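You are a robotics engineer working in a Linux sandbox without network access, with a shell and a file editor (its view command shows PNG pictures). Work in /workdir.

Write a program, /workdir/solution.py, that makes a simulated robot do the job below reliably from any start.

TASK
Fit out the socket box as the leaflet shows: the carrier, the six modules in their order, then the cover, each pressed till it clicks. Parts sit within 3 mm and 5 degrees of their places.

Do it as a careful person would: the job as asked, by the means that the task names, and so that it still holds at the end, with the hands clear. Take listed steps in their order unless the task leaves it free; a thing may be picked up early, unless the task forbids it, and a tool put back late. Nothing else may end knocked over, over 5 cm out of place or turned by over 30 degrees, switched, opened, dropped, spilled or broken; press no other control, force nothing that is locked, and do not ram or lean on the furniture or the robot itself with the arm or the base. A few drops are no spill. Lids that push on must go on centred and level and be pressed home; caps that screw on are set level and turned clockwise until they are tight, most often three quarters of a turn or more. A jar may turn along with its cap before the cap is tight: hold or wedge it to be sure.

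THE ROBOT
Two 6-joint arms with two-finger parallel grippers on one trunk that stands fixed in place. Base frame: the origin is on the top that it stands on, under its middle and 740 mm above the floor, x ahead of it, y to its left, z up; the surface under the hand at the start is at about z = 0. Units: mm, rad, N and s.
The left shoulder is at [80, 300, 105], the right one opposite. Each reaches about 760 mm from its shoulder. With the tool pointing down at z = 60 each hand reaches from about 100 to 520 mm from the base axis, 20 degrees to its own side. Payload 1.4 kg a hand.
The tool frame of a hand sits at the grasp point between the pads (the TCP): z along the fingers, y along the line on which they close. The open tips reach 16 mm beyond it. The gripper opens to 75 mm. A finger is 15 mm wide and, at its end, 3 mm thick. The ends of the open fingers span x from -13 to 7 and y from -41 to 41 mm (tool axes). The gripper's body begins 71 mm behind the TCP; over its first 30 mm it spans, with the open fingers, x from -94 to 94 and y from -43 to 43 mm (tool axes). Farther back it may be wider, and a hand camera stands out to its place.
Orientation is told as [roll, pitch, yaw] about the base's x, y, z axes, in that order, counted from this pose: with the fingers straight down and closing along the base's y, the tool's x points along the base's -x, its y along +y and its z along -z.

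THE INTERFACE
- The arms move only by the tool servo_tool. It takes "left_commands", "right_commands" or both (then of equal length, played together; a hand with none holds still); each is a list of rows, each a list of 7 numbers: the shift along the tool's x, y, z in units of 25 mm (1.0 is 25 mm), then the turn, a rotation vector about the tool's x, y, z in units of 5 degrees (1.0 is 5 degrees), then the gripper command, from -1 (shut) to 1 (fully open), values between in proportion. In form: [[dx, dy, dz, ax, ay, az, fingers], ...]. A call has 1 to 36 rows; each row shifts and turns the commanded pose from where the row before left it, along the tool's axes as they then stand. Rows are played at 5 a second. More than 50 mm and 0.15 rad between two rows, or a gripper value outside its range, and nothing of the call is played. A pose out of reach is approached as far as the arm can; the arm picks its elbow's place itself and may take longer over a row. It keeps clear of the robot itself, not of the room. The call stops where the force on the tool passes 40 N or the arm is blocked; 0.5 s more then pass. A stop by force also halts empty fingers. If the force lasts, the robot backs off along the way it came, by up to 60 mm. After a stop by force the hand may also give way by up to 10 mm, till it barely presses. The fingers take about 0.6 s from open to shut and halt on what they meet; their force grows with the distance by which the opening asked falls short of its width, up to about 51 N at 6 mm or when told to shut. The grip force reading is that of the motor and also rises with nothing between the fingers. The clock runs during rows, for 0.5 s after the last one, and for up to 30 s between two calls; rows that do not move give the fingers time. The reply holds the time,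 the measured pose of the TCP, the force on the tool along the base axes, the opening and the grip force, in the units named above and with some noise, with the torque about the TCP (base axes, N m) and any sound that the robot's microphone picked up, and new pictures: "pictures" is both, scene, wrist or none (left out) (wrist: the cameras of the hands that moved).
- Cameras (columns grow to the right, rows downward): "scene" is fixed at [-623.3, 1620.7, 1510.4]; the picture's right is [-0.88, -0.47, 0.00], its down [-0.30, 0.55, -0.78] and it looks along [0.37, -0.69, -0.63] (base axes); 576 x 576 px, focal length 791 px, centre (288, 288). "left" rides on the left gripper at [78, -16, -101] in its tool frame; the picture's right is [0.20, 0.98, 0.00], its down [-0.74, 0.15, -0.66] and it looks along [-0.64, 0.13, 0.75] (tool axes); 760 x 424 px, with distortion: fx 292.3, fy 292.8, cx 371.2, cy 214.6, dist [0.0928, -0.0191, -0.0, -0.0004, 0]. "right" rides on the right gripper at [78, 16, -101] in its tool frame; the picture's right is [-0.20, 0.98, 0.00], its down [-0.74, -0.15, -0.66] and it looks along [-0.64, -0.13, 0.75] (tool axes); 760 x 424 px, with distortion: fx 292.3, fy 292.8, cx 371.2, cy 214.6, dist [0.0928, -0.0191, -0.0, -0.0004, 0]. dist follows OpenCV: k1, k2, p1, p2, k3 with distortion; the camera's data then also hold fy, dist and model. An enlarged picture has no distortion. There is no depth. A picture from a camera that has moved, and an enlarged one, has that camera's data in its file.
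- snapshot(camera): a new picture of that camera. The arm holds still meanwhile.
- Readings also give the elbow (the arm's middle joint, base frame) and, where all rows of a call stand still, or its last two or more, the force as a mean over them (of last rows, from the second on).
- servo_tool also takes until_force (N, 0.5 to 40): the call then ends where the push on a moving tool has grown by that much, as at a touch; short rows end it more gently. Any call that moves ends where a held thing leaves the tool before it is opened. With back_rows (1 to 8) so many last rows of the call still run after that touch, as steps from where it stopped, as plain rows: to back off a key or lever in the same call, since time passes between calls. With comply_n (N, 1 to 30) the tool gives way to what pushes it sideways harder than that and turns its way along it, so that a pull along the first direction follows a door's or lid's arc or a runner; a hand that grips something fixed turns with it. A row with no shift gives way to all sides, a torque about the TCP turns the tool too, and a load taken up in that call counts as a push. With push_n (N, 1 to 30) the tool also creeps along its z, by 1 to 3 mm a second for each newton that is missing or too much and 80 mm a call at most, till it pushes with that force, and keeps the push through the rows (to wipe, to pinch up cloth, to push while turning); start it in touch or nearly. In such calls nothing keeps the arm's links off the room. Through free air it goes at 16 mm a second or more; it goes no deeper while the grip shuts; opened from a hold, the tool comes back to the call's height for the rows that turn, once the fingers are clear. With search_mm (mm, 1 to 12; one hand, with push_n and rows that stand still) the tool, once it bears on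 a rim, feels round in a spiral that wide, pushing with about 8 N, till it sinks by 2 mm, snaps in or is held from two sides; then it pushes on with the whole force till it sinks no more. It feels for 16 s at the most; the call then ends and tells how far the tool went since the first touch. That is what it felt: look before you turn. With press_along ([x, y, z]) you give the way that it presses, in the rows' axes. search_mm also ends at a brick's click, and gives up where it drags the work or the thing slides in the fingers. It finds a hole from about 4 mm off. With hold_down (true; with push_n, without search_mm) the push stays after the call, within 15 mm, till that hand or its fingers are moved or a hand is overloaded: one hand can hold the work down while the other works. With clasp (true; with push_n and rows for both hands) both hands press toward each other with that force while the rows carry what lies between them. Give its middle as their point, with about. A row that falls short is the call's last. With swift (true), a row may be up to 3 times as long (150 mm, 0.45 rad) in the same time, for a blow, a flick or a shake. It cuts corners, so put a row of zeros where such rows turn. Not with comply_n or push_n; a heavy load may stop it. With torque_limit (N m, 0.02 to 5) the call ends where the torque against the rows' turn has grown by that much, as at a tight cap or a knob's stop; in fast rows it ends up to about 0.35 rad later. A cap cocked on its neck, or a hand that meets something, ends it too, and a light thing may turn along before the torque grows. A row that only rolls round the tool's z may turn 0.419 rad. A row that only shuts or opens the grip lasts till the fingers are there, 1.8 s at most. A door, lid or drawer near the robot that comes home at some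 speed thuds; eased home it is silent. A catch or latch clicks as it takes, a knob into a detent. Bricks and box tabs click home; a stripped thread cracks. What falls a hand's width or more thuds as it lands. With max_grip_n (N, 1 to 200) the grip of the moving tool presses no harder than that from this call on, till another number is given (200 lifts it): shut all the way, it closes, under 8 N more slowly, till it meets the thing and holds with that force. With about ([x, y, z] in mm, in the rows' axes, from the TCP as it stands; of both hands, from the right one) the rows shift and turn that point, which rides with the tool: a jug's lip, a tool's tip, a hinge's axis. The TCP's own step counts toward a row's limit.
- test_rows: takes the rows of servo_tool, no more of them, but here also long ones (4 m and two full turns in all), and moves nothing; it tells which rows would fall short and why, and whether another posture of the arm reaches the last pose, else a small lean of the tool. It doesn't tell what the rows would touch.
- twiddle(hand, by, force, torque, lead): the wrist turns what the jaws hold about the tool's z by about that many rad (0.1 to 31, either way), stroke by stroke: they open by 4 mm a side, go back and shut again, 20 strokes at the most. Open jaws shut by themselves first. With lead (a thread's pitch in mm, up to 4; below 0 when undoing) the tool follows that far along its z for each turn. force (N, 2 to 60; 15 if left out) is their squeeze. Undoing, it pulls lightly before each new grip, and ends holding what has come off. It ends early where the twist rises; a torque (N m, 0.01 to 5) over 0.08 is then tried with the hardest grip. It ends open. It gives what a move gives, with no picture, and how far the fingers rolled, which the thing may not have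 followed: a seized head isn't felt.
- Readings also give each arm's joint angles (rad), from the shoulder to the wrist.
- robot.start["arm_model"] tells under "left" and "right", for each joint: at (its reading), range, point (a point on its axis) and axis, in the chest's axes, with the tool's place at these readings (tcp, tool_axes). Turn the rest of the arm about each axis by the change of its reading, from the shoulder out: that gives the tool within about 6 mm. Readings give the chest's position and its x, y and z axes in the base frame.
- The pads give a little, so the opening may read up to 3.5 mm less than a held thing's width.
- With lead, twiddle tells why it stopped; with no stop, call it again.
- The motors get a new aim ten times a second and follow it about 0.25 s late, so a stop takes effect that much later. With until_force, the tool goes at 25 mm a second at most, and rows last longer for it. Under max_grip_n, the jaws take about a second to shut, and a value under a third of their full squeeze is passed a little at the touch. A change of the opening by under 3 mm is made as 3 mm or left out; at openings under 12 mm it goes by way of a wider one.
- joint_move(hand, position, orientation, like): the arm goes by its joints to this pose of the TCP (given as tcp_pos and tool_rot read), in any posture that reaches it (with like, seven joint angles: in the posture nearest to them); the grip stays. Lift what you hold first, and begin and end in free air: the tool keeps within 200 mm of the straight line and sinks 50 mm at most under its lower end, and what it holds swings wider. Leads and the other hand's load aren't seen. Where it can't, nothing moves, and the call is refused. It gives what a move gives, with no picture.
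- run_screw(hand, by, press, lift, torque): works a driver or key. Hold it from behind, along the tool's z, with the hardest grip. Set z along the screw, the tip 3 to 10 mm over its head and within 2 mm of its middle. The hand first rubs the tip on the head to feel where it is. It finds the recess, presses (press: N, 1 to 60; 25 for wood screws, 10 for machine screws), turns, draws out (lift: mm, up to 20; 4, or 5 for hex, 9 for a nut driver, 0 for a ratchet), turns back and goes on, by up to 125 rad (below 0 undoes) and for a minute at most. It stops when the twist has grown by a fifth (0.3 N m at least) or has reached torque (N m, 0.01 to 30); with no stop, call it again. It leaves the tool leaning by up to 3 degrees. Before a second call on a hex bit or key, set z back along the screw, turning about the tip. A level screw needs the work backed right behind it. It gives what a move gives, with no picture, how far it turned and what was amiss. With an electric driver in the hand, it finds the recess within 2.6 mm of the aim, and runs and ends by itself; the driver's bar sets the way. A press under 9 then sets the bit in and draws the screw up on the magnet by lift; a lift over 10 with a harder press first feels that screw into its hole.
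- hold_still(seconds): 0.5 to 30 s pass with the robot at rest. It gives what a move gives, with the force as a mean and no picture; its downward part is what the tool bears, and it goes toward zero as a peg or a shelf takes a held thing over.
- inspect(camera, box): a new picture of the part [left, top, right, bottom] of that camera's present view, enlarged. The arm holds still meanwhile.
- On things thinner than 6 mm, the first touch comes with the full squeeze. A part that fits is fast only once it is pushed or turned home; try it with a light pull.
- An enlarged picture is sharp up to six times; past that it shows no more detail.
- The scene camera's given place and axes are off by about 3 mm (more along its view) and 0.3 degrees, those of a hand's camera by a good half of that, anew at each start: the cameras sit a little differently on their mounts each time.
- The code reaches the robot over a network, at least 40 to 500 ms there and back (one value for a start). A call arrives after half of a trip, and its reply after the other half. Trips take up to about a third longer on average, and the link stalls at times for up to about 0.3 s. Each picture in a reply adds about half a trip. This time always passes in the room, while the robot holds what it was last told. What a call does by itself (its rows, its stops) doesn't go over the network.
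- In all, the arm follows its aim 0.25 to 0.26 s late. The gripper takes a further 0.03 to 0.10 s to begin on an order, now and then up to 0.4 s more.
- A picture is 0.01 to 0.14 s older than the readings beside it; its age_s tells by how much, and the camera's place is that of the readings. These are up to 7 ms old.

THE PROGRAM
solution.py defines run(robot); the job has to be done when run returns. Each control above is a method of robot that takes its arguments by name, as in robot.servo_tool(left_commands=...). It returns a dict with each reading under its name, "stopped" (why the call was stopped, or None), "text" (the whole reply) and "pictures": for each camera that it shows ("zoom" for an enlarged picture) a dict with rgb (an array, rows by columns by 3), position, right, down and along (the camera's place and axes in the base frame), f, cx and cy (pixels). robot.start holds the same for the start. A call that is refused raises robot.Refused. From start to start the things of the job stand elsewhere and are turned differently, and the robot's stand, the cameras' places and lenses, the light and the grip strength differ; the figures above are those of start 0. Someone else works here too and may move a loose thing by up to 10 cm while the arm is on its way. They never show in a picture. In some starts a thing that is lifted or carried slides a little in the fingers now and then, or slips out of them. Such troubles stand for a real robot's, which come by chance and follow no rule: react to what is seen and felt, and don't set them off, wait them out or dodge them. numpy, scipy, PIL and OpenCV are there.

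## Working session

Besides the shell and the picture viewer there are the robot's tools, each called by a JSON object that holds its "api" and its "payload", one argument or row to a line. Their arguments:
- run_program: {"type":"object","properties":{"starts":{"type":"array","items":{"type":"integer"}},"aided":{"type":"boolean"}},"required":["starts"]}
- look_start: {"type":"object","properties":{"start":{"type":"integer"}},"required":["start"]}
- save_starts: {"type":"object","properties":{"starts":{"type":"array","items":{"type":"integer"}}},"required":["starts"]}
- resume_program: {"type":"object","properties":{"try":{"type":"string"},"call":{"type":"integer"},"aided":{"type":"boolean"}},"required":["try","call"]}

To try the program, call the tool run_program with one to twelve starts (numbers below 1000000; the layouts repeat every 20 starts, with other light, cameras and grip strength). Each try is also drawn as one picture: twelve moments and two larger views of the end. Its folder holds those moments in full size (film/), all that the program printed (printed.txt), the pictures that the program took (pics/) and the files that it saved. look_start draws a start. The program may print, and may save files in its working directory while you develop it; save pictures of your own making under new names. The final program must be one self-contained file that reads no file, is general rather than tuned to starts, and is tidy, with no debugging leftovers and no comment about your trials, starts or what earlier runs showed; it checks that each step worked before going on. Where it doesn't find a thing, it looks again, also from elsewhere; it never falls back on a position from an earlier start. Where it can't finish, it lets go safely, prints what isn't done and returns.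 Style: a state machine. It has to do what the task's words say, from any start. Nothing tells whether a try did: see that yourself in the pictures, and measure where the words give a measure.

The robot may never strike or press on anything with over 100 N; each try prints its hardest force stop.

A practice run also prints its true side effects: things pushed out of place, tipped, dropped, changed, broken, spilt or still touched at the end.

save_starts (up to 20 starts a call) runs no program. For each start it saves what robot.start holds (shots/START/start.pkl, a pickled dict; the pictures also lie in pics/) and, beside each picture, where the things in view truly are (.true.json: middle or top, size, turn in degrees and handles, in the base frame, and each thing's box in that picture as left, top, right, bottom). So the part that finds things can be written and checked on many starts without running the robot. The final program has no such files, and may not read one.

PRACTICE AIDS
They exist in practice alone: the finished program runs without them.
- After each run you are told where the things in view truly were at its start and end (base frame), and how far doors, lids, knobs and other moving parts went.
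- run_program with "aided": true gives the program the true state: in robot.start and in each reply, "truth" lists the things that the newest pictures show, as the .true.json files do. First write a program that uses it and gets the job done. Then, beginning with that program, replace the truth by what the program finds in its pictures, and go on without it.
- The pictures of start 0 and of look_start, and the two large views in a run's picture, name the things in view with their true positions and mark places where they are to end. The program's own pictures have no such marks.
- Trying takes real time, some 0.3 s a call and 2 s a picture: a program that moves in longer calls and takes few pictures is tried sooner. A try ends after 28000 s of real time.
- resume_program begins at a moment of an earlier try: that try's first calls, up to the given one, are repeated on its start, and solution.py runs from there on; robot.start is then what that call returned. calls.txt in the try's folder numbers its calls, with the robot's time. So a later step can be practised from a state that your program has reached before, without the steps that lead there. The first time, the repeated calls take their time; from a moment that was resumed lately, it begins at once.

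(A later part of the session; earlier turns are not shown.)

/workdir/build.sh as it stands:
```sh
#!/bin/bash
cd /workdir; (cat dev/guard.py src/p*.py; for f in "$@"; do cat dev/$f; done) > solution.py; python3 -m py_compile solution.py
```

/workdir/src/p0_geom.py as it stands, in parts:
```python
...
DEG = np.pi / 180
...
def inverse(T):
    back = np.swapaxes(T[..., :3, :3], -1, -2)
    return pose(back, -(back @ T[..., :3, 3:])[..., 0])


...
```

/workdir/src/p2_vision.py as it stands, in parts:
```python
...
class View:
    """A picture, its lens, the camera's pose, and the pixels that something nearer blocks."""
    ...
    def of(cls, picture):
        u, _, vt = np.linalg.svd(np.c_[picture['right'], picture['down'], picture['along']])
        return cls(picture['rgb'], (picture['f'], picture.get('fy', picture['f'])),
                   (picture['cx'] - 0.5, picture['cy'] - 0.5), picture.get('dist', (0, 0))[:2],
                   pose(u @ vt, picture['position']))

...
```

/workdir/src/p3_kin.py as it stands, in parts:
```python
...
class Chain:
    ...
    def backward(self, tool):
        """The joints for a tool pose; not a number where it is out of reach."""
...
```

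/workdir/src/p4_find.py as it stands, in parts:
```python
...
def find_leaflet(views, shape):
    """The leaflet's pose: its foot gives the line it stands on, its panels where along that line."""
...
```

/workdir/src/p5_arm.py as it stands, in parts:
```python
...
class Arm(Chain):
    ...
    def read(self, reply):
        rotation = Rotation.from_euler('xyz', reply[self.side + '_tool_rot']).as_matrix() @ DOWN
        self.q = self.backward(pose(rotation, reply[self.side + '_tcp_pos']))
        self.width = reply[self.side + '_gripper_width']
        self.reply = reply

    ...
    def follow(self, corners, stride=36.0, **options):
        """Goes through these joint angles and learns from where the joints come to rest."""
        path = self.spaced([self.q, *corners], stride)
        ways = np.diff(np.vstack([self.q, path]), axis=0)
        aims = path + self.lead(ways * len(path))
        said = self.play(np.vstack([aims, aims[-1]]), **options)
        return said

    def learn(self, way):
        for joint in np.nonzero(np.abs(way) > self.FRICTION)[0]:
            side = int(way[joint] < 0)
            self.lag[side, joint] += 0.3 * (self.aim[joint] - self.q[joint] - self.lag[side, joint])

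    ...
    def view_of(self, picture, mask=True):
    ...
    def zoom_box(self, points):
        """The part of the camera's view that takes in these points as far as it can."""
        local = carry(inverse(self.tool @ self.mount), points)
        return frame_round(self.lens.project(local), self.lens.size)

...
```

```bash
cd /workdir; cat src/p4_find.py src/p5_arm.py
```

```text
# ---------------------------------------------------------------- finding things

def level_prior(placed, sigmas):
    """A fit's prior, given as spreads along and about the base's axes."""
    axes = np.kron(np.eye(2), placed[:3, :3])
    return axes.T @ np.diag(np.asarray(sigmas, float) ** -2) @ axes


def about_middle(shape, middle, rotations):
    return [pose(rotation, middle - rotation @ shape.centre) for rotation in rotations]


def seek(view, shape, guesses, radius, sigmas, keep=3):
    """Fits of the shape within the radius of the guesses, the best first."""
    grain = 1.0 if shape.radius < 60 else 1.3 if shape.radius < 200 else 2.5
    reaches = [3 * grain, 2 * grain, 1.2 * grain, 0.7 * grain, 0.4 * grain]
    fits = [Fit(view, shape, start, level_prior(start, sigmas), reaches)
            for start in slide(view, shape, guesses, radius, grain, keep)]
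    return sorted(fits, key=lambda fit: -fit.score)


def seek_near(view, shape, placed, radius, swing, sigmas):
    """Seeks a shape whose turn about the upright is known to within the swing."""
    step = 2.5 / shape.radius
    angles = np.arange(-int(swing / step), int(swing / step) + 1) * step
    guesses = about_middle(shape, carry(placed, shape.centre), turns(2, angles) @ placed[:3, :3])
    return seek(view, shape, guesses, radius, sigmas, 3 if swing else 1)[0]


def seek_module(view, part, middle, radius):
    """Seeks a module that may lie in any way."""
    rotations = [turns(2, yaw) @ rest for rest, span in part.rests() for yaw in np.arange(0, span - 0.01, 11.25 * DEG)]
    return seek(view, part.shape, about_middle(part.shape, middle, rotations), radius, (25, 25, 7, 0.2, 0.2, 0.3), 6)


def best_views(views, shape, placed, count):
    """The views that show the most of a shape, and from nearest."""
    middle = carry(placed, shape.centre)
    merits = [view.share_shown(shape, placed) ** 2 * unit(view.camera[:3, 3] - middle)[2] / (view.grain(middle) + 0.3)
              for view in views]
    return [views[k] for k in np.argsort(merits)[::-1][:count] if merits[k] > 0.02]


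class TopMap:
    """Edges and paints of several views, laid together on the level plane at one height."""

    CELL, CORNER, CELLS = 2.5, np.array([-20.0, -760.0]), (280, 620)

    def __init__(self, views, height):
        self.height = height
        xs, ys = (self.CORNER[k] + self.CELL * np.arange(self.CELLS[k]) for k in (0, 1))
        points = np.dstack([*np.meshgrid(xs, ys), np.full(self.CELLS[::-1], height)]).astype(np.float32)
        self.in_reach = (np.hypot(points[..., 0] - 60, np.abs(points[..., 1]) - 300) < 540) & (points[..., 0] > 105)
        total = np.zeros(self.CELLS[::-1] + (2 + len(PAINTS),), np.float32)
        weights = np.full(self.CELLS[::-1], 0.004, np.float32)
        for view in views:
            local = carry(inverse(view.camera).astype(np.float32), points)
            pixels, steep = view.project(local), (view.camera[2, 3] - height) / length(local)
            seen = view.shows(pixels) & (local[..., 2] > 20) & (steep > 0.33)
            if seen.any():
                left, top, wide, high = cv2.boundingRect(seen.astype(np.uint8))
                window = np.s_[top:top + high, left:left + wide]
                fine = cv2.GaussianBlur(view.image, (0, 0), 0.3 * self.CELL / view.grain(points[seen].mean(0)))
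                image = sample(fine, pixels[window])
                weight = (seen * (steep / (np.abs(local[..., 2]) / view.focal[0] + 0.3)) ** 3)[window]
                layers = np.dstack([edge_field(image, (~seen[window]).astype(np.uint8)), paint_shares(image, view.wood)])
                total[window] += layers * weight[..., None]
                weights[window] += weight
        self.layers = total / weights[..., None]

    def peaks(self, score, count, apart):
        """Indices and places of the highest peaks."""
        score, out = score.copy(), []
        for _ in range(count):
            row, column = np.unravel_index(score.argmax(), score.shape)
            out.append(((row, column), self.CORNER + self.CELL * np.array([column, row])))
            cv2.circle(score, (int(column), int(row)), int(apart / self.CELL), -9, -1)
        return out

    def blobs(self, paint, count):
        """The middles of the strongest blobs of a paint."""
        layer = np.ascontiguousarray(self.layers[..., 2 + PAINTS.index(paint)])
        score = (cv2.GaussianBlur(layer, (0, 0), 3.5) - cv2.GaussianBlur(layer, (0, 0), 12)) * self.in_reach
        return [np.r_[place, self.height] for index, place in self.peaks(score, count, 30) if score[index] > 0.02]

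    def places(self, shape, level, yaws, count):
        """Likely poses of a level shape whose edges at that level lie in this map's plane."""
        chosen = (np.abs(shape.points[:, 2] - level) < 6) & (np.abs(shape.tangents[:, 2]) < 0.95)
        spots = shape.spot_points[np.abs(shape.spot_points[:, 2] - level) < 6]
        channels = [0, 1] + ([2 + shape.spot_paints[0]] if len(spots) else [])
        half = int(shape.radius / self.CELL) + 2
        layers = cv2.GaussianBlur(np.ascontiguousarray(self.layers[..., channels]), (0, 0), 1.0)
        layers = np.pad(layers, ((half, half), (half, half), (0, 0)))
        scores = []
        for rotation in turns(2, yaws):
            template = np.zeros((2 * half + 1, 2 * half + 1, len(channels)), np.float32)
            column, row, _ = (shape.points[chosen] @ rotation.T / self.CELL + half).round().astype(int).T
            np.add.at(template[..., :2], (row, column), doubled(shape.tangents[chosen] @ rotation.T) / len(row))
            if len(spots):
                column, row, _ = (spots @ rotation.T / self.CELL + half).round().astype(int).T
                template[row, column, 2] = 0.3 / len(row)
            scores.append(cv2.matchTemplate(layers, template, cv2.TM_CCORR))
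        best = np.argmax(scores, axis=0)
        return [flat_pose(*place, self.height - level, yaws[best[index]])
                for index, place in self.peaks(np.max(scores, axis=0), count, 20)]


def best_of(fits):
    return max((fit for fit in fits if fit is not None), key=lambda fit: fit.score, default=None)


def find_level(views, top_map, shape, level, yaws, sigmas, count=3):
    """The best fit of a flat-lying shape anywhere in the map."""
    return best_of(seek_near(view, shape, placed, 12, 2.5 * DEG, sigmas)
                   for placed in top_map.places(shape, level, yaws, count) for view in best_views(views, shape, placed, 2))


def find_box(view, shape):
    """The best fit of the box in one view; the gland and the label tell its ends apart."""
    return best_of(seek_near(view, shape, placed @ flat_pose(0, 0, 0, end), 25, 4 * DEG, (30, 30, 12, 0.05, 0.05, 0.1))
                   for placed in TopMap([view], RIM).places(shape, RIM, np.arange(0, 180, 3) * DEG, 2) for end in (0, np.pi))


def find_leaflet(views, shape):
    """The leaflet's pose: its foot gives the line it stands on, its panels where along that line."""
    top_map = TopMap(views, 2)
    foot = find_level(views, top_map, shape, 2, np.arange(-140, -40, 2) * DEG, (20, 20, 5, 0.02, 0.02, 0.05))
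    if foot is None or foot.edges < 0.4:
        return None
    found = flat_pose(*foot.pose[:2, 3], 0, yaw_of(foot.pose))
    fits = []
    for panels in range(-2, 3):
        placed = found @ shift(100.3 * panels)
        own = [seek_near(view, shape, placed, 25, 0, (20, 20, 5, 0.02, 0.02, 0.03))
               for view in best_views(views, shape, found, 5)]
        fits.append((sum(fit.seen * (fit.edges - 0.3) for fit in own), placed))
    return max(fits, key=lambda entry: entry[0])[1]


def find_part(views, part, taken):
    """The likeliest fit of a loose part in the views, away from the places taken; or None."""
    top_map, shape = TopMap(views, 23), part.shape
    if part.frame:
        return find_level(views, top_map, shape, 2 * shape.half[2], np.arange(0, 180, 3) * DEG, (20, 20, 7, 0.08, 0.06, 0.1))
    best, best_merit = None, 0
    for middle in top_map.blobs(part.paint, 3) + (top_map.blobs('dark', 5) if part.paint == 'white' else []):
        chosen = best_views(views, shape, pose(position=middle - shape.centre), 3)
        for fit in seek_module(chosen[0], part, middle, 28)[:3] if chosen else []:
            others = [seek_near(view, shape, fit.pose, 20, 0, (20, 20, 7, 0.05, 0.05, 0.05)).score for view in chosen[1:]]
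            merit = (fit.score + max(others, default=0.3)) / 2
            if merit > best_merit and all(length(carry(fit.pose, shape.centre) - place) > 24 for place in taken):
                best, best_merit = fit, merit
        if best_merit > 0.56:
            break
    return best


class Calibration:
    """Works out the box's pose and the arms' errors from all sightings of the box."""

    SPREADS = np.r_[[0.03] * 6, [0.015] * 3, [1.5] * 3, [0.008] * 3]

    def __init__(self, arms):
        self.arms, self.sightings = arms, []
        self.place = None

    @property
    def box(self):
        return flat_pose(*self.place)

    def add(self, fit):
        view, local = fit.view, inverse(fit.view.camera) @ fit.pose
        back, lever = local[:3, :3].T, carry(local, fit.shape.centre)
        spread = np.block([[back, -back @ np.cross(np.eye(3), lever)], [np.zeros((3, 3)), back]])
        shake = np.repeat([1.0, 0.005] if view.arm else [4.0, 0.006], 3)
        covariance = np.linalg.inv(0.1 * fit.information + np.diag([1e-4] * 3 + [4] * 3)) + spread * shake ** 2 @ spread.T
        whiten = np.linalg.cholesky(np.linalg.inv(covariance)).T
        self.sightings.append((view.arm, view.joints, view.camera, local, fit.shape.centre, whiten))
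        if self.place is None:
            self.place = np.r_[fit.pose[:2, 3], 0, yaw_of(fit.pose)]

    def misses(self, values):
        box, out = flat_pose(*values[:4]), []
        for k, arm in enumerate([*self.arms, None]):
            own = [sighting[1:] for sighting in self.sightings if sighting[0] is arm]
            if own:
                joints, cameras, seen, centres, whiten = (np.array(column) for column in zip(*own))
                if arm:
                    cameras = arm.tool_at(joints, values[4 + 15 * k:19 + 15 * k]) @ arm.mount
                out.append((whiten @ step_between(cameras @ seen, box, centres[0])[..., None])[..., 0])
        return np.vstack(out)

    def solve(self):
        values = np.concatenate([self.place] + [arm.calibration for arm in self.arms])
        weights = np.r_[0, 0, 1.0, 0, self.SPREADS ** -2, self.SPREADS ** -2]
        for tolerance in (30, 10, 5, 4):
            misses = self.misses(values)
            trust = np.repeat(1 / (1 + (length(misses) / tolerance) ** 2), 6)
            jacobian = np.array([(self.misses(values + step) - misses).ravel() for step in np.eye(len(values)) * 1e-5]).T / 1e-5
            values = values - np.linalg.solve(jacobian.T @ (jacobian * trust[:, None]) + np.diag(weights + 1e-6),
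                                              jacobian.T @ (trust * misses.ravel()) + weights * values)
        self.place = values[:4]
        for k, arm in enumerate(self.arms):
            arm.calibration = values[4 + 15 * k:19 + 15 * k]


# ---------------------------------------------------------------- driving an arm

class Interrupted(Exception):
    """A step did not go as planned; the message says how."""


class Arm(Chain):
    """Moves one arm by its joints, making up for their friction, and takes its pictures."""

    FRICTION = np.array([0.005, 0.015, 0.014, 0.011, 0.010, 0.007])

    def __init__(self, robot, side):
        super().__init__(side)
        self.robot = robot
        self.read(robot.start)
        self.lens = View.of(robot.start['pictures'][side])
        self.mount = inverse(self.forward(self.q)) @ self.lens.camera
        self.tint = self.lens.wood
        self.opening = FULL_OPEN
        self.aim = None
        self.lag = np.array([self.FRICTION, -self.FRICTION]) + (0, 0, -0.004, 0, 0, 0)

    def read(self, reply):
        rotation = Rotation.from_euler('xyz', reply[self.side + '_tool_rot']).as_matrix() @ DOWN
        self.q = self.backward(pose(rotation, reply[self.side + '_tcp_pos']))
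        self.width = reply[self.side + '_gripper_width']
        self.reply = reply

    @property
    def tool(self):
        return self.tool_at(self.q)

    def take_hold(self, rise=0.0):
        """Tells the arm afresh where to be, so that the commanded pose is known."""
        self.aim = self.q + self.lag.mean(0)
        raised = self.backward(shift(z=rise) @ self.forward(self.aim))
        self.aim = np.clip(raised if self.slack(raised) > 0 else self.aim, JOINT_LOW + 0.02, JOINT_HIGH - 0.02)
        goal = self.forward(self.aim)
        self.read(self.robot.joint_move(hand=self.side, position=goal[:3, 3].tolist(),
                                        orientation=Rotation.from_matrix(goal[:3, :3] @ DOWN).as_euler('xyz').tolist()))

    def play(self, aims, **options):
        """Commands these joint angles, one a row; gives all that the replies said."""
        if self.aim is None:
            self.take_hold()
        aims, said = np.clip(aims, JOINT_LOW + 0.005, JOINT_HIGH - 0.005), ''
        for first in range(0, len(aims), 36):
            poses = self.forward(np.vstack([self.aim, aims[first:first + 36]]))
            rows = step_between(poses[:-1], poses[1:]) / np.repeat([25, 5 * DEG], 3)
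            rows = np.c_[rows, np.full(len(rows), 2 * self.opening / FULL_OPEN - 1)]
            self.read(self.robot.servo_tool(**{self.side + '_commands': rows.tolist()}, **options))
            self.aim, said = aims[first:first + 36][-1], said + self.reply['text']
            if self.reply['stopped']:
                self.aim = None
                raise Interrupted(self.reply['stopped'])
        return said

    def lead(self, way):
        """How far the command must lie ahead of the joints to move them that way."""
        share = np.clip(way / (0.1 * self.FRICTION), -1, 1)
        return self.lag.mean(0) + share * (self.lag[0] - self.lag[1]) / 2

    def spaced(self, corners, stride):
        """Rows along the joint angles given, easing in and out."""
        path = np.vstack([self.between(a, b, 6)[1:] for a, b in zip(corners, corners[1:])])
        path = np.vstack([corners[0], path])
        steps = step_between(self.forward(path[:-1]), self.forward(path[1:]))
        effort = np.maximum.reduce([length(steps[:, :3]), length(steps[:, 3:]) * 330, np.abs(np.diff(path, axis=0)).max(1) * 250])
        run = np.r_[0, np.cumsum(effort + 1e-9)]
        count = int(run[-1] / stride) + 4
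        speeds = np.minimum(np.minimum(np.arange(1, count + 1), np.arange(count, 0, -1)) / 3, 1)
        marks = np.cumsum(speeds) / speeds.sum() * run[-1]
        return np.array([np.interp(marks, run, joint) for joint in path.T]).T

    def follow(self, corners, stride=36.0, **options):
        """Goes through these joint angles and learns from where the joints come to rest."""
        path = self.spaced([self.q, *corners], stride)
        ways = np.diff(np.vstack([self.q, path]), axis=0)
        aims = path + self.lead(ways * len(path))
        said = self.play(np.vstack([aims, aims[-1]]), **options)
        return said

    def learn(self, way):
        for joint in np.nonzero(np.abs(way) > self.FRICTION)[0]:
            side = int(way[joint] < 0)
            self.lag[side, joint] += 0.3 * (self.aim[joint] - self.q[joint] - self.lag[side, joint])

    def line(self, goal, stride=12.0, **options):
        """Moves the tool straight to a pose."""
        start = self.tool
        way = step_between(start, goal)
        count = int(length(way[:3]) / 10 + length(way[3:]) / 0.1) + 1
        corners = self.joints_for(np.array([nudged(start, way * k / count) for k in range(1, count + 1)]))
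        if self.slack(corners).min() < -0.01:
            raise Interrupted('a straight move is out of reach')
        return self.follow(corners, stride, **options)

    def set_fingers(self, opening):
        self.opening = float(np.clip(opening, 0, FULL_OPEN))
        if self.aim is None:
            self.take_hold()
        return self.play([self.aim] * 4)

    def view_of(self, picture, mask=True):
        view = View.of(picture)
        view.arm, view.joints, view.camera = self, self.q, self.tool @ self.mount
        if mask:
            view.block([carry(self.tool, hull) for hull in finger_hulls(self.width)], 2.5)
        view.block([carry(self.tool, body_hull())], 2)
        view.balance(self.tint)
        return view

    def look(self):
        """A picture of all that the hand's camera sees."""
        self.read(self.robot.snapshot(camera=self.side))
        return self.view_of(self.reply['pictures'][self.side])

    def zoom_box(self, points):
        """The part of the camera's view that takes in these points as far as it can."""
        local = carry(inverse(self.tool @ self.mount), points)
        return frame_round(self.lens.project(local), self.lens.size)

    def look_at(self, points, mask=True):
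        """An enlarged picture of these points."""
        self.read(self.robot.inspect(camera=self.side, box=self.zoom_box(points)))
        return self.view_of(self.reply['pictures']['zoom'], mask)


def frame_round(pixels, size):
    """A box of the picture's own proportions, inside it, round the pixels that it shows."""
    low, high = np.clip(pixels.min(0), 0, size), np.clip(pixels.max(0), 0, size)
    half = size / 2 * np.clip(((high - low) / size).max(), 1 / 6, 1)
    middle = np.clip((low + high) / 2, half, size - half)
    return [int(v) for v in np.r_[middle - half, middle + half].round()]
```

```bash
cd /workdir; cat src/p6_room.py src/p8_job.py dev/hooks.py dev/x1.py dev/guard.py dev/lib.py
```

```text
# ---------------------------------------------------------------- what stands on the table

class Room:
    """Where the things are, as far as seen."""

    MAST = (shift(5, 0, 300), np.array([62.0, 62, 300]))
    BASE_PLATES = [(shift(60, side * 300, 5), np.array([40.0, 104, 10])) for side in (1, -1)]

    def __init__(self, arms):
        self.arms, self.parts = arms, parts_in_order()
        self.calibration = Calibration(arms)
        self.box_shape, self.leaflet_shape = box_shape(), leaflet_shape()
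        self.leaflet, self.boards = None, []

    @property
    def box(self):
        return self.calibration.box

    def assembly(self):
        """The shape of the box with what has been fitted to it."""
        shape = Shape()
        shape.add(self.box_shape, np.zeros(3))
        for part in self.parts:
            if part.fitted:
                shape.add(part.shape, part.seat[:3, 3])
        return shape.finish(3)

    def fixed_blocks(self):
        blocks = [self.MAST, *self.BASE_PLATES]
        if self.leaflet is None:
            return blocks + [(shift(300, 0, 0), np.array([400.0, 900, 85])), (shift(620, 0, 150), np.array([130.0, 500, 150]))]
        top = max([RIM] + [part.seat[2, 3] + 2 * part.shape.half[2] for part in self.parts if part.fitted and part.frame])
        blocks += [(self.box @ shift(z=8.25), np.array([140, 60, 8.25])), (self.box @ shift(z=RIM / 2), np.array([105, 30, RIM / 2])),
                   (self.box @ shift(z=top / 2), np.array([98.5, 26, top / 2])), (self.box @ shift(-117, 0, 34), np.array([13.0, 12, 12])),
                   (self.leaflet @ SHEET @ shift(0, 150, -20), np.array([220.0, 163, 27])),
                   (self.leaflet @ shift(0, 40, 80), np.array([212.0, 65, 80]))]
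        return blocks + [(placed @ shift(*shape.centre), shape.half) for placed, shape in self.boards]

    def obstacles(self, arm, without=()):
        """What that arm can run into, leaving out the parts named."""
        blocks = self.fixed_blocks()
        for part in self.parts:
            if part not in without and part.pose is not None:
                tall = shift(z=0 if part.frame or part.socket else 2)
                placed = self.box @ part.seat if part.fitted else part.pose
                blocks.append((placed @ shift(*part.shape.centre) @ tall, part.shape.half + tall[:3, 3]))
        other = self.arms[arm is self.arms[0]]
        shoulder, elbow, pitch, wrist, _, tool = other.frames(other.q)
        hand = carry(tool, other.hand_balls(FULL_OPEN)[:, :3])
        for points in (np.array([other.base, shoulder, elbow]), np.array([elbow, pitch, wrist]), hand):
            low, high = points.min(0) - 55, points.max(0) + 55
            blocks.append((shift(*(low + high) / 2), (high - low) / 2))
        return Obstacles(blocks)

    def update_views(self, views):
        """Gives the hand cameras' views their poses by the newest calibration."""
        for view in views:
            if view.arm:
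                view.camera = view.arm.tool_at(view.joints) @ view.arm.mount

    def block_fixed(self, views):
        hulls = [carry(placed, CORNERS * half) for placed, half in (self.MAST, *self.BASE_PLATES)]
        hulls += self.assembly().hulls(self.box)[:5] + [carry(self.box, (-117, 0, 34) + CORNERS * 13)]
        hulls += [hull for part in self.parts if part.fitted for hull in part.shape.hulls(self.box @ part.seat)]
        if self.leaflet is not None:
            hulls.append(carry(self.leaflet @ SHEET, (0, 152.5, 0) + CORNERS * (210, 152.5, 1)))
        for view in views:
            view.block(hulls, 3)

    def find_boards(self, views):
        """Finds the two boards on which the parts were laid out."""
        top_map, fits = TopMap(views, BOARD_TOP), []
        for shape in (board_shape(110, 100), board_shape(125, 110)):
            for placed in top_map.places(shape, BOARD_TOP, np.arange(0, 180, 2) * DEG, 6):
                own = [seek_near(view, shape, placed, 12, 0, (20, 20, 3, 0.02, 0.02, 0.05))
                       for view in best_views(views, shape, placed, 3)]
                if own:
                    fits.append((np.mean([fit.edges for fit in own]), best_of(own).pose, shape))
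        self.boards = []
        for edges, placed, shape in sorted(fits, key=lambda entry: -entry[0]):
            if edges > 0.3 and all(shape is not other and length(placed[:2, 3] - at[:2, 3]) > 200 for at, other in self.boards):
                self.boards.append((flat_pose(*placed[:2, 3], 0, yaw_of(placed)), shape))

    def find_parts(self, views, wanted):
        """Looks for these parts in the views, the most distinctive first."""
        for part in self.parts:
            if part not in wanted and not part.fitted and part.pose is not None:
                for view in views:
                    view.block(part.shape.hulls(part.pose), 1)
        for part in wanted:
            part.pose = None
        for part in sorted(wanted, key=lambda part: (not part.frame, part.paint in ('white', 'dark'), part.paint == 'dark')):
            taken = [carry(other.pose, other.shape.centre) for other in self.parts if other.pose is not None and not other.frame]
            fit = find_part(views, part, taken)
            if fit is not None and fit.score > 0.4:
                part.pose = fit.pose
                for view in views:
                    view.block(part.shape.hulls(part.pose), 1)


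# ---------------------------------------------------------------- the job

class Job:

    def __init__(self, robot):
        self.robot, self.rng = robot, np.random.default_rng(0)
        self.arms = [Arm(robot, 'left'), Arm(robot, 'right')]
        self.room = Room(self.arms)

    # ------------------------------------------------------------ getting about

    def travel(self, arm, goal, load=None, without=()):
        """Takes the arm to these joint angles by a clear way."""
        corners = arm.route(arm.q, goal, self.room.obstacles(arm, without), max(arm.width, arm.opening), load, self.rng)
        if corners is None:
            raise Interrupted('no clear way')
        arm.follow(corners)
        arm.learn(goal - ([arm.q] + corners)[-2] if len(corners) > 1 else 0 * goal)

    @staticmethod
    def outlook(arm, heading, reach, height, lean):
        """Joint angles for a hand that leans outward; the heading counts toward the other arm."""
        yaw = -arm.sign * heading
        return arm.joints_for(flat_pose(*arm.base, yaw) @ pose(turns(1, -lean) @ DOWN, (reach, 0, height)))

    def park(self, arm):
        goal = self.outlook(arm, -65 * DEG, 190, 190, 12 * DEG)
        if np.abs(goal - arm.q).max() > 0.1:
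            self.travel(arm, goal)

    def sweep(self, arm):
        """Pictures of all that lies within the arm's reach."""
        views = []
        rings = [(190, 200, 10 * DEG, (-55, -15, 25, 60)), (290, 215, 22 * DEG, (50, 17, -17, -50))]
        for reach, height, lean, headings in rings:
            for heading in headings:
                self.travel(arm, self.outlook(arm, heading * DEG, reach, height, lean))
                views.append(arm.look())
        return views

    def viewpoints(self, arm, shape, placed, count, nearest, farthest, lean):
        """Joint angles from which the camera sees much of a shape, as unlike each other as may be."""
        rng, n = self.rng, 3000
        rotations = (turns(0, rng.uniform(-lean, lean, n)) @ turns(1, rng.uniform(-lean, lean, n))
                     @ turns(2, rng.uniform(-np.pi, np.pi, n)) @ DOWN)
        rays = unit(arm.lens.rays(np.c_[rng.uniform(200, 560, n), rng.uniform(70, 130, n)])) @ arm.mount[:3, :3].T
        distance = rng.uniform(nearest, farthest, n)
        middles = rays * distance[:, None] + arm.mount[:3, 3]
        joints = arm.joints_for(pose(rotations, carry(placed, shape.centre) - (rotations @ middles[..., None])[..., 0]))
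        usable = arm.slack(joints) > 0.12
        joints, distance = joints[usable], distance[usable]
        if not len(joints):
            return []
        pixels = arm.lens.project(carry(inverse(arm.tool_at(joints) @ arm.mount) @ placed, shape.points[::8]))
        merit = arm.lens_open.shows(pixels).mean(1) - distance / 900
        merit[arm.clearance(joints, self.room.obstacles(arm), FULL_OPEN) < 25] = -9
        chosen = []
        for _ in range(count):
            novelty = np.min([length(joints - other) for other in chosen], axis=0) if chosen else 0
            best = np.argmax(merit + 0.35 * np.minimum(novelty, 1.2))
            if merit[best] > -9:
                chosen.append(joints[best])
                merit[best] = -9
        return sorted(chosen, key=lambda q: q[5])

    def sight_box(self, view):
        """Adds the box, if the view shows it well, to the calibration."""
        room = self.room
        known = sum(sighting[0] is view.arm for sighting in room.calibration.sightings) > 1
        room.update_views([view])
        if view.share_shown(room.box_shape, room.box) < 0.4:
            return
        radius, swing = (25, 3 * DEG) if known else (70, 7 * DEG)
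        fit = seek_near(view, room.box_shape, room.box, radius, swing, (30, 30, 15, 0.06, 0.06, 0.1))
        if fit.edges > 0.5 and fit.seen > 0.4:
            room.calibration.add(fit)
            room.calibration.solve()

    def scene_views(self):
        """The scene camera's enlarged pictures of the middle of the table and of the leaflet's side of it."""
        wide = View.of(self.robot.start['pictures']['scene'])
        zones = [(270, 50, 30) + CORNERS * (140, 210, 0), (540, 80, 130) + CORNERS * (60, 350, 130)]
        return [View.of(self.robot.inspect(camera='scene', box=frame_round(wide.pixels(zone), wide.size))['pictures']['zoom'])
                for zone in zones]

    # ------------------------------------------------------------ states

    def survey(self):
        """Looks over the table, finds the box, calibrates the arms on it and finds the rest."""
        room, views = self.room, []
        for arm in self.arms:
            arm.take_hold()
            arm.set_fingers(0)
            self.park(arm)
        scene = self.scene_views()
        table = np.array(list(product(range(120, 400, 10), range(-450, 450, 10), [0.0])))
        for arm in self.arms:
            own = self.sweep(arm)
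            self.park(arm)
            arm.lens_open = own[0]
            arm.tint = np.median(np.vstack([sample(view.image, view.pixels(table))[
                view.shows(view.pixels(table)) & (length(table - view.camera[:3, 3]) < 450)] for view in own]), axis=0)
            for view in own:
                view.balance(arm.tint)
            views += own
        best = None
        for view in scene[:1] + best_views(views, room.box_shape, shift(270, 50), 8):
            best = best_of([best, find_box(view, room.box_shape)])
            if best.score > 0.55:
                break
        if best.score < 0.4:
            raise Interrupted('the box is not in sight')
        room.calibration.add(best)
        for arm in self.arms:
            for view in best_views([view for view in views if view.arm is arm], room.box_shape, room.box, 5):
                self.sight_box(view)
        room.update_views(views)
        leaflet = find_leaflet(views + scene[1:], room.leaflet_shape)
        for arm in self.arms:
            for goal in self.viewpoints(arm, room.box_shape, room.box, 8, 200, 420, 35 * DEG):
                self.travel(arm, goal)
                self.sight_box(arm.look_at(carry(room.box, room.box_shape.corners)))
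            self.park(arm)
        room.update_views(views)
        room.leaflet = find_leaflet(views + scene[1:], room.leaflet_shape)
        room.block_fixed(views)
        room.find_boards(views)
        room.find_parts(views, room.parts)


import pickle as _pk,time as _tm
np.set_printoptions(precision=2,suppress=True,linewidth=190)
cv2.setNumThreads(1)
K6=np.array([1,1,1,57.3,57.3,57.3]);LOG=[];_T0=_tm.process_time()
def say(*a):print(f'[{_tm.process_time()-_T0:5.1f}]',*a,flush=True)
def tname(n):return n.split()[-1] if n in('socket box','socket strip leaflet') else n.split()[1]+'board' if 'board' in n else n.split()[0]
def ttruth(r):return {tname(t['name']):t for t in r.get('truth') or []}
def keep(**k):LOG.append(k)
def dump():_pk.dump(LOG,open('log.pkl','wb'))
def report(job,T):
    room=job.room
    for n,P,c in[('box',room.box,np.array([0,0,29.])),('leaflet',room.leaflet,np.array([0,0,133.]))]+[('moduleboard' if s.half[0]<120 else 'coverboard',P,s.centre) for P,s in room.boards]+[(p.name.split()[0],p.pose,p.shape.centre) for p in room.parts]:
        t=T.get(n)
        if P is None:say(n,'NONE');continue
        say(n,carry(P,c)-(t['centre'] if t else 0),f'tilt {tilt_of(P)/DEG:.0f}/{t and t["tilt"]} yaw {(yaw_of(P)/DEG-(t["yaw"] if t else 0)+90)%180-90:.1f}')
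    C=room.calibration;say('miss',length(C.misses(np.concatenate([C.place]+[a.calibration for a in job.arms]))).round(1))
    for a in job.arms:say(a.side,a.calibration[:9]/DEG,a.calibration[9:]*K6,a.lag*1000)
def run(robot):
    job=Job(robot)
    try:
        job.survey();report(job,ttruth(robot.start));room=job.room
        C=room.calibration
        keep(tag='cal',s=[(s[0] and s[0].side,*s[1:]) for s in C.sightings],mount={a.side:a.mount for a in job.arms})
        arm=job.arms[0];arm.set_fingers(75)
        best=None
        for x in(0,-35,35):
          for f in(0,np.pi):
            q=arm.joints_for(room.box@pose(turns(2,f)@DOWN,(x,0,115)))
            if best is None or arm.slack(q)>arm.slack(best):best=q
        q0=best;say('q0',q0,arm.slack(q0));job.travel(arm,q0)
        pts=carry(room.box,CORNERS*(105,45,0)+(0,0,50))
        for j in range(6):
          for sg in(1,-1):
            d=np.eye(6)[j]*sg*.05
            arm.follow([q0-d],20);a=arm.aim.copy();arm.follow([q0],12)
            v=arm.look_at(pts);f=seek_near(v,room.box_shape,room.box,10,0,(10,10,10,.03,.03,.03))
            E=step_between(room.box,f.pose,room.box_shape.centre);c=v.camera[:3,:3].T@room.box[:3,:3]
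            say(j,sg,'lag',(arm.aim-arm.q)*1000,'err',(arm.q-q0)*1000,f'{f.edges:.2f}',E*K6)
            keep(tag='bl',j=j,sg=sg,q=arm.q,X=inverse(v.camera)@f.pose,info=f.information)
        rng=np.random.default_rng(1)
        for mode in('step','dither'):
          for k in range(5):
            goal=arm.joints_for(shift(*rng.normal(size=3)*2.5)@arm.tool_at(q0));es=[]
            bias=arm.lag.mean(0)
            for it in range(4):
                e=goal-arm.q
                if mode=='step':
                    if it==0:aim=goal+arm.lead(e);last=np.sign(e)
                    else:
                        aim=np.where(np.abs(e)<.0008,arm.aim,np.where(np.sign(e)==last,arm.aim+e,goal+arm.lead(e)*.85));last=np.where(np.abs(e)<.0008,last,np.sign(e))
                    arm.play([(aim+arm.aim)/2,aim,aim])
                else:
                    if it:bias=bias+e*.8
                    arm.play([goal+bias+arm.FRICTION*a*(-1)**n for n,a in enumerate(np.linspace(1.6,.6,8)) for _ in range(2)]+[goal+bias])
                es.append((arm.tool[:3,3]-arm.tool_at(goal)[:3,3]))
            say(mode,*es,(arm.q-goal)*1000)
        say('time',arm.reply['time'])
    finally:dump()
import faulthandler as _fh, os as _os
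_os.environ['OMP_NUM_THREADS']=_os.environ['OPENBLAS_NUM_THREADS']='1'
_fh.dump_traceback_later(1500,exit=True)
import os,glob,json,pickle,time,sys
os.environ['OMP_NUM_THREADS']=os.environ['OPENBLAS_NUM_THREADS']='1'
for _f in sorted(glob.glob('/workdir/src/p*.py')): exec(compile(open(_f).read(),_f,'exec'))
cv2.setNumThreads(1)
np.set_printoptions(precision=2,suppress=True,linewidth=190)
LAY=[0,1,2,6,7,9,11,12,13,19]
def truth(s):
    T={}
    for c in('scene','left','right'):
        for t in json.load(open(f'/workdir/shots/{s%20}/pics/000_{c}.true.json'))['things']:
            n=t['name'];T[n.split()[-1] if n in('socket box','socket strip leaflet') else n.split()[1]+'board' if 'board' in n else n.split()[0]]=t
    return T
def szooms(s): return dict(zip(['box','carrier','cover','board','leaflet'],sorted(glob.glob(f'/workdir/runs/008_start{s}/pics/*zoom.png'))))
def loadpic(f):
    p=json.load(open(f[:-4]+'.json'));p['rgb']=cv2.imread(f)[:,:,::-1].copy();return p
def loadpng(f): return View.of(loadpic(f))
def bgr(v,sc=1): return cv2.resize(np.clip(v.image[:,:,::-1],0,255).astype(np.uint8),None,fx=sc,fy=sc,interpolation=cv2.INTER_CUBIC if sc>=1 else cv2.INTER_AREA)
def draw(v,m,T,sc=1,im=None,col=(0,255,0)):
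    if im is None: im=bgr(v,sc)
    X=inverse(v.camera)@T
    ok=~m.hides(m.points,inverse(X)[:3,3])
    for p,d in zip(m.points[ok],m.tangents[ok]):
        P=carry(X,np.array([p-d*.7,p+d*.7]))
        if P[0,2]<20:continue
        a,b=(v.project(P)+.5)*sc-.5
        if abs(a).max()<5000: cv2.line(im,tuple((a*16).astype(int)),tuple((b*16).astype(int)),col,1,cv2.LINE_AA,4)
    return im
def label(im,t,y=14): cv2.putText(im,t,(3,y),0,0.45,(0,0,0),3);cv2.putText(im,t,(3,y),0,0.45,(0,255,255),1);return im
def grid(ims,cols):
    h=max(i.shape[0] for i in ims);w=max(i.shape[1] for i in ims);m=np.zeros((-(-len(ims)//cols)*h,cols*w,3),np.uint8)
    for k,i in enumerate(ims):m[k//cols*h:k//cols*h+i.shape[0],k%cols*w:k%cols*w+i.shape[1]]=i
    return m
def loadlog(run):
    L=[e for e in pickle.load(open(f'/workdir/runs/{run}/log.pkl','rb')) if 'pic' in e]
    for e in L:e['pic']['rgb']=cv2.imdecode(e['pic']['rgb'],1)
    return L
def bundle(make,D,obs,reaches,prior=(30,30,30,.2,.2,.2),quiet=False):
    """obs: [view,pose]; fits the dims in D"""
    D=dict(D);free=list(D);n=len(free)
    for reach in reaches:
        m=make(**D);dP=[]
        cnt=None
        ends=lambda m:np.array(m.lines)
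        E0=ends(m);sp=None
        # per-point line index and fraction
        li=[];fr=[];k=0
        for j,(a,b) in enumerate(m.lines):
            c=1
            t=(m.points[k]-a)@(b-a)/((b-a)@(b-a));c=int(round(.5/t))
            li+=[j]*c;fr+=[(i+.5)/c for i in range(c)];k+=c
        li=np.array(li);fr=np.array(fr)[:,None]
        for k in free:
            dE=(ends(make(**{**D,k:D[k]+.001}))-E0)/.001;dP.append(dE[li,0]*(1-fr)+dE[li,1]*fr)
        dP=np.array(dP);A=np.eye(n)*.3;b=np.zeros(n);sc=[]
        for o in obs:
            f=Fit(o[0],m,o[1],prior,[reach,reach],False);o[1]=f.pose;sc.append(f.edges)
            r,Jp=f.misses();Jd=(dP[:,f.index]*Jp[:,:3]).sum(2).T
            s=max(reach/o[0].grain(f.pose[:3,3]),.9);w=np.sqrt(f.strength/(1+(r/(.7*s))**2))/s
            Jp=np.vstack([Jp*w[:,None],np.diag(1/np.array(prior))]);Jd=np.vstack([Jd*w[:,None],np.zeros((6,n))]);r=np.r_[r*w,np.zeros(6)]
            Q,_=np.linalg.qr(Jp);Jd-=Q@(Q.T@Jd);r=r-Q@(Q.T@r);A+=Jd.T@Jd;b+=Jd.T@r
        for k,x in zip(free,-np.linalg.solve(A,b)):D[k]+=x
    sd=np.sqrt(np.diag(np.linalg.inv(A)))
    print(' '.join(f'{k}={D[k]:.2f}({e:.2f})' for k,e in zip(free,sd)),'scores',np.percentile(sc,[0,10,50,90]))
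    return D
def read_pose(r,side): return pose(Rotation.from_euler('xyz',r[side+'_tool_rot']).as_matrix()@DOWN,r[side+'_tcp_pos'])
def mount(side,s=0):
    st=pickle.load(open(f'/workdir/shots/{s%20}/start.pkl','rb'));return inverse(read_pose(st,side))@View.of(st['pictures'][side]).camera
MOUNT={s:mount(s) for s in('left','right')}
def handview(p,side,w):
    v=View.of(p);T=v.camera@inverse(MOUNT[side]);v.block([carry(T,h) for h in finger_hulls(w)+[body_hull()]],2.5);v.side=side;v.q=Chain(side).backward(T);return v
```

```bash
cd /workdir; python3 - <<'E'
import re
s=open('src/p8_job.py').read()
s=s.replace("(190, 200, 10 * DEG, (-55","(190, 200, 14 * DEG, (-55")
s=s.replace("        leaflet = find_leaflet(views + scene[1:], room.leaflet_shape)\n        for arm","        for arm")
s=s.replace("""        arm.follow(corners)
        arm.learn(goal - ([arm.q] + corners)[-2] if len(corners) > 1 else 0 * goal)
""","""        way = goal - [arm.q, *corners][-2]
        arm.follow(corners)
        arm.learn(way)
""")
open('src/p8_job.py','w').write(s)
E
./build.sh hooks.py x1.py
```

```text
(no output)
```

View /workdir/start0/pics/000_scene.png

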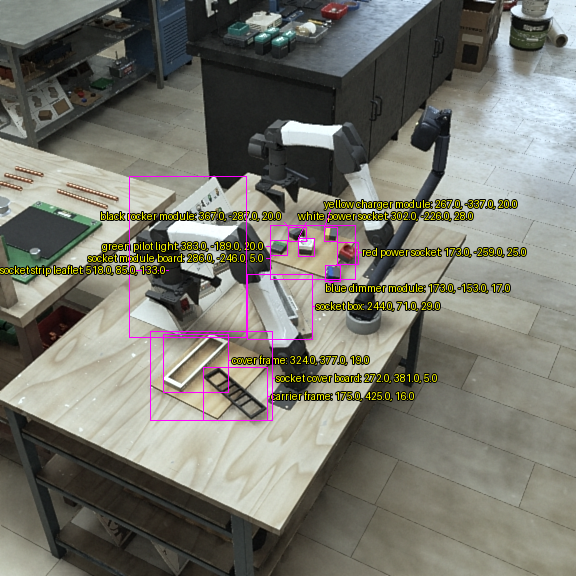

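{"api": "run_program", "payload": {
  "starts": [1,6,9,12],
  "aided": true
}}

```text
start 1: the program crashed; ended at 17 s after 10 calls; force stops 0; side effects: none; picture: runs/010_start1/film.png
truly, at the start (base frame, mm): socket box middle [315.0, 24.0, 29.0], turned -130.0 degrees; carrier frame middle [238.0, 281.0, 16.0], turned 144.0 degrees; white power socket middle [400.0, -332.0, 28.0], turned 165.0 degrees; black rocker module middle [229.0, -170.0, 20.0], turned 163.0 degrees; yellow charger module middle [293.0, -194.0, 20.0], turned 120.0 degrees; green pilot light middle [380.0, -195.0, 29.0], turned -90.0 degrees; blue dimmer module middle [336.0, -291.0, 20.0], turned 12.0 degrees; red power socket middle [254.0, -275.0, 28.0], turned 135.0 degrees; cover frame middle [439.0, 385.0, 19.0], turned 54.0 degrees; socket cover board middle [333.0, 322.0, 5.0], turned -93.0 degrees; socket module board middle [330.0, -270.0, 5.0], turned -90.0 degrees; socket strip leaflet middle [574.0, 39.0, 133.0], turned -88.0 degrees
truly, at the end (base frame, mm): socket box middle [315.0, 24.0, 29.0], turned -130.0 degrees; carrier frame middle [238.0, 281.0, 16.0], turned 144.0 degrees; white power socket middle [400.0, -332.0, 28.0], turned 165.0 degrees; green pilot light middle [380.0, -195.0, 29.0], turned -90.0 degrees; blue dimmer module middle [336.0, -291.0, 20.0], turned 12.0 degrees; cover frame middle [439.0, 385.0, 19.0], turned 54.0 degrees; socket cover board middle [333.0, 322.0, 5.0], turned -93.0 degrees; socket module board middle [330.0, -270.0, 5.0], turned -90.0 degrees
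Traceback (most recent call last):
  File "solution.py", line 1310, in run
    job.survey();report(job,ttruth(robot.start));room=job.room
    ~~~~~~~~~~^^
  File "solution.py", line 1258, in survey
    own = self.sweep(arm)
  File "solution.py", line 1198, in sweep
    views.append(arm.look())
                 ~~~~~~~~^^
  File "solution.py", line 1038, in look
    self.read(self.robot.snapshot(camera=self.side))
    ~~~~~~~~~^^^^^^^^^^^^^^^^^^^^^^^^^^^^^^^^^^^^^^^
  File "solution.py", line 947, in read
    rotation = Rotation.from_euler('xyz', reply[self.side + '_tool_rot']).as_matrix() @ DOWN
                                          ~~~~~^^^^^^^^^^^^^^^^^^^^^^^^^
KeyError: 'left_tool_rot'

start 6: the program crashed; ended at 15 s after 10 calls; force stops 0; side effects: none; picture: runs/010_start6/film.png
truly, at the start (base frame, mm): socket box middle [286.0, 192.0, 29.0], turned -10.0 degrees; carrier frame middle [239.0, 449.0, 16.0], turned 3.0 degrees; white power socket middle [380.0, -140.0, 28.0], turned -90.0 degrees; black rocker module middle [423.0, -66.0, 20.0], turned 99.0 degrees; yellow charger module middle [294.0, -187.0, 18.0], turned -105.0 degrees; green pilot light middle [359.0, -11.0, 20.0], turned -70.0 degrees; blue dimmer module middle [368.0, 51.0, 15.0], turned 90.0 degrees; red power socket middle [311.0, -75.0, 28.0], turned -69.0 degrees; cover frame middle [250.0, 609.0, 19.0], turned 112.0 degrees; socket strip leaflet middle [574.0, 159.0, 133.0], turned -87.0 degrees; socket module board middle [330.0, -70.0, 5.0], turned -90.0 degrees; socket cover board middle [325.0, 543.0, 5.0], turned -85.0 degrees
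truly, at the end (base frame, mm): socket box middle [286.0, 192.0, 29.0], turned -10.0 degrees; carrier frame middle [239.0, 449.0, 16.0], turned 3.0 degrees; green pilot light middle [359.0, -11.0, 20.0], turned -70.0 degrees; blue dimmer module middle [368.0, 51.0, 15.0], turned 90.0 degrees; red power socket middle [311.0, -75.0, 28.0], turned -69.0 degrees; cover frame middle [250.0, 609.0, 19.0], turned 112.0 degrees; socket cover board middle [325.0, 543.0, 5.0], turned -85.0 degrees
Traceback (most recent call last):
  File "solution.py", line 1310, in run
    job.survey();report(job,ttruth(robot.start));room=job.room
    ~~~~~~~~~~^^
  File "solution.py", line 1258, in survey
    own = self.sweep(arm)
  File "solution.py", line 1198, in sweep
    views.append(arm.look())
                 ~~~~~~~~^^
  File "solution.py", line 1038, in look
    self.read(self.robot.snapshot(camera=self.side))
    ~~~~~~~~~^^^^^^^^^^^^^^^^^^^^^^^^^^^^^^^^^^^^^^^
  File "solution.py", line 947, in read
    rotation = Rotation.from_euler('xyz', reply[self.side + '_tool_rot']).as_matrix() @ DOWN
                                          ~~~~~^^^^^^^^^^^^^^^^^^^^^^^^^
KeyError: 'left_tool_rot'

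start 9: the program crashed; ended at 18 s after 10 calls; force stops 0; side effects: none; picture: runs/010_start9/film.png
truly, at the start (base frame, mm): socket box middle [293.0, 83.0, 29.0], turned -93.0 degrees; carrier frame middle [161.0, 301.0, 13.0], turned -91.0 degrees; white power socket middle [365.0, -318.0, 28.0], turned 166.0 degrees; black rocker module middle [271.0, -116.0, 20.0], turned 102.0 degrees; yellow charger module middle [380.0, -192.0, 20.0], turned 37.0 degrees; green pilot light middle [269.0, -213.0, 20.0], turned 85.0 degrees; blue dimmer module middle [180.0, -108.0, 17.0], turned 177.0 degrees; red power socket middle [190.0, -186.0, 28.0], turned 178.0 degrees; cover frame middle [394.0, 423.0, 18.0], turned -23.0 degrees; socket module board middle [286.0, -212.0, 5.0], turned -93.0 degrees; socket cover board middle [275.0, 377.0, 5.0], turned -92.0 degrees; socket strip leaflet middle [525.0, 77.0, 133.0], turned -92.0 degrees
truly, at the end (base frame, mm): socket box middle [293.0, 83.0, 29.0], turned -93.0 degrees; carrier frame middle [161.0, 301.0, 13.0], turned -91.0 degrees; white power socket middle [365.0, -318.0, 28.0], turned 166.0 degrees; green pilot light middle [269.0, -213.0, 20.0], turned 85.0 degrees; cover frame middle [394.0, 423.0, 18.0], turned -23.0 degrees; socket cover board middle [275.0, 377.0, 5.0], turned -92.0 degrees; socket module board middle [286.0, -212.0, 5.0], turned -93.0 degrees
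Traceback (most recent call last):
  File "solution.py", line 1310, in run
    job.survey();report(job,ttruth(robot.start));room=job.room
    ~~~~~~~~~~^^
  File "solution.py", line 1258, in survey
    own = self.sweep(arm)
  File "solution.py", line 1198, in sweep
    views.append(arm.look())
                 ~~~~~~~~^^
  File "solution.py", line 1038, in look
    self.read(self.robot.snapshot(camera=self.side))
    ~~~~~~~~~^^^^^^^^^^^^^^^^^^^^^^^^^^^^^^^^^^^^^^^
  File "solution.py", line 947, in read
    rotation = Rotation.from_euler('xyz', reply[self.side + '_tool_rot']).as_matrix() @ DOWN
                                          ~~~~~^^^^^^^^^^^^^^^^^^^^^^^^^
KeyError: 'left_tool_rot'

start 12: the program crashed; ended at 15 s after 10 calls; force stops 0; side effects: none; picture: runs/010_start12/film.png
truly, at the start (base frame, mm): socket box middle [294.0, 161.0, 29.0], turned -175.0 degrees; carrier frame middle [219.0, 474.0, 14.0], turned 97.0 degrees; white power socket middle [449.0, -149.0, 25.0], turned -177.0 degrees; black rocker module middle [328.0, 32.0, 20.0], turned -120.0 degrees; yellow charger module middle [267.0, -188.0, 18.0], turned -82.0 degrees; green pilot light middle [426.0, -26.0, 20.0], turned -129.0 degrees; blue dimmer module middle [259.0, -122.0, 20.0], turned -118.0 degrees; red power socket middle [288.0, -68.0, 28.0], turned -92.0 degrees; cover frame middle [391.0, 621.0, 19.0], turned -43.0 degrees; socket strip leaflet middle [571.0, 262.0, 133.0], turned -88.0 degrees; socket module board middle [338.0, -73.0, 5.0], turned -92.0 degrees; socket cover board middle [321.0, 543.0, 5.0], turned -86.0 degrees
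truly, at the end (base frame, mm): socket box middle [294.0, 161.0, 29.0], turned -175.0 degrees; carrier frame middle [219.0, 474.0, 14.0], turned 97.0 degrees; white power socket middle [449.0, -149.0, 25.0], turned -177.0 degrees; black rocker module middle [328.0, 32.0, 20.0], turned -120.0 degrees; yellow charger module middle [267.0, -188.0, 18.0], turned -82.0 degrees; green pilot light middle [426.0, -26.0, 20.0], turned -129.0 degrees; blue dimmer module middle [259.0, -122.0, 20.0], turned -118.0 degrees; red power socket middle [288.0, -68.0, 28.0], turned -92.0 degrees; cover frame middle [391.0, 621.0, 19.0], turned -43.0 degrees; socket cover board middle [321.0, 543.0, 5.0], turned -86.0 degrees
Traceback (most recent call last):
  File "solution.py", line 1310, in run
    job.survey();report(job,ttruth(robot.start));room=job.room
    ~~~~~~~~~~^^
  File "solution.py", line 1258, in survey
    own = self.sweep(arm)
  File "solution.py", line 1198, in sweep
    views.append(arm.look())
                 ~~~~~~~~^^
  File "solution.py", line 1038, in look
    self.read(self.robot.snapshot(camera=self.side))
    ~~~~~~~~~^^^^^^^^^^^^^^^^^^^^^^^^^^^^^^^^^^^^^^^
  File "solution.py", line 947, in read
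    rotation = Rotation.from_euler('xyz', reply[self.side + '_tool_rot']).as_matrix() @ DOWN
                                          ~~~~~^^^^^^^^^^^^^^^^^^^^^^^^^
KeyError: 'left_tool_rot'
```

```bash
cd /workdir; python3 - <<'E'
s=open('src/p5_arm.py').read()
s=s.replace("""        view = View.of(picture)
        view.arm,""","""        view = View.of(picture)
        self.q = self.backward(view.camera @ inverse(self.mount))
        view.arm,""")
s=s.replace("""        self.read(self.robot.snapshot(camera=self.side))
        return self.view_of(self.reply['pictures'][self.side])""","""        return self.view_of(self.robot.snapshot(camera=self.side)['pictures'][self.side])""")
s=s.replace("""        self.read(self.robot.inspect(camera=self.side, box=self.zoom_box(points)))
        return self.view_of(self.reply['pictures']['zoom'], mask)""","""        return self.view_of(self.robot.inspect(camera=self.side, box=self.zoom_box(points))['pictures']['zoom'], mask)""")
open('src/p5_arm.py','w').write(s)
E
./build.sh hooks.py x1.py; cat runs/010_start1/calls.txt; cat runs/008_start1/pics/*zoom.json | head -50
```

```text
1 0.9 s joint_move
2 3.0 s servo_tool
3 6.8 s servo_tool
4 7.8 s joint_move
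5 9.9 s servo_tool
6 13.7 s servo_tool
7 14.0 s inspect
8 14.5 s inspect
9 16.7 s servo_tool
10 17.1 s snapshot
{"position": [-96.4, -835.3, 1072.0], "right": [0.8929, -0.4502, 0.0], "down": [-0.3322, -0.6588, -0.6751], "along": [0.3039, 0.6028, -0.7378], "f": 2463.6, "cx": 323.8, "cy": 286.4, "age_s": 0.018}{"position": [-96.4, -835.3, 1072.0], "right": [0.8929, -0.4502, 0.0], "down": [-0.3322, -0.6588, -0.6751], "along": [0.3039, 0.6028, -0.7378], "f": 3705.5, "cx": 777.4, "cy": 608.8, "age_s": 0.017}{"position": [-96.4, -835.3, 1072.0], "right": [0.8929, -0.4502, 0.0], "down": [-0.3322, -0.6588, -0.6751], "along": [0.3039, 0.6028, -0.7378], "f": 3830.0, "cx": 452.6, "cy": 910.0, "age_s": 0.04}{"position": [-96.4, -835.3, 1072.0], "right": [0.8929, -0.4502, 0.0], "down": [-0.3322, -0.6588, -0.6751], "along": [0.3039, 0.6028, -0.7378], "f": 2129.8, "cx": 75.4, "cy": -59.2, "age_s": 0.036}{"position": [-96.4, -835.3, 1072.0], "right": [0.8929, -0.4502, 0.0], "down": [-0.3322, -0.6588, -0.6751], "along": [0.3039, 0.6028, -0.7378], "f": 1639.5, "cx": 53.9, "cy": 478.6, "age_s": 0.036}
```

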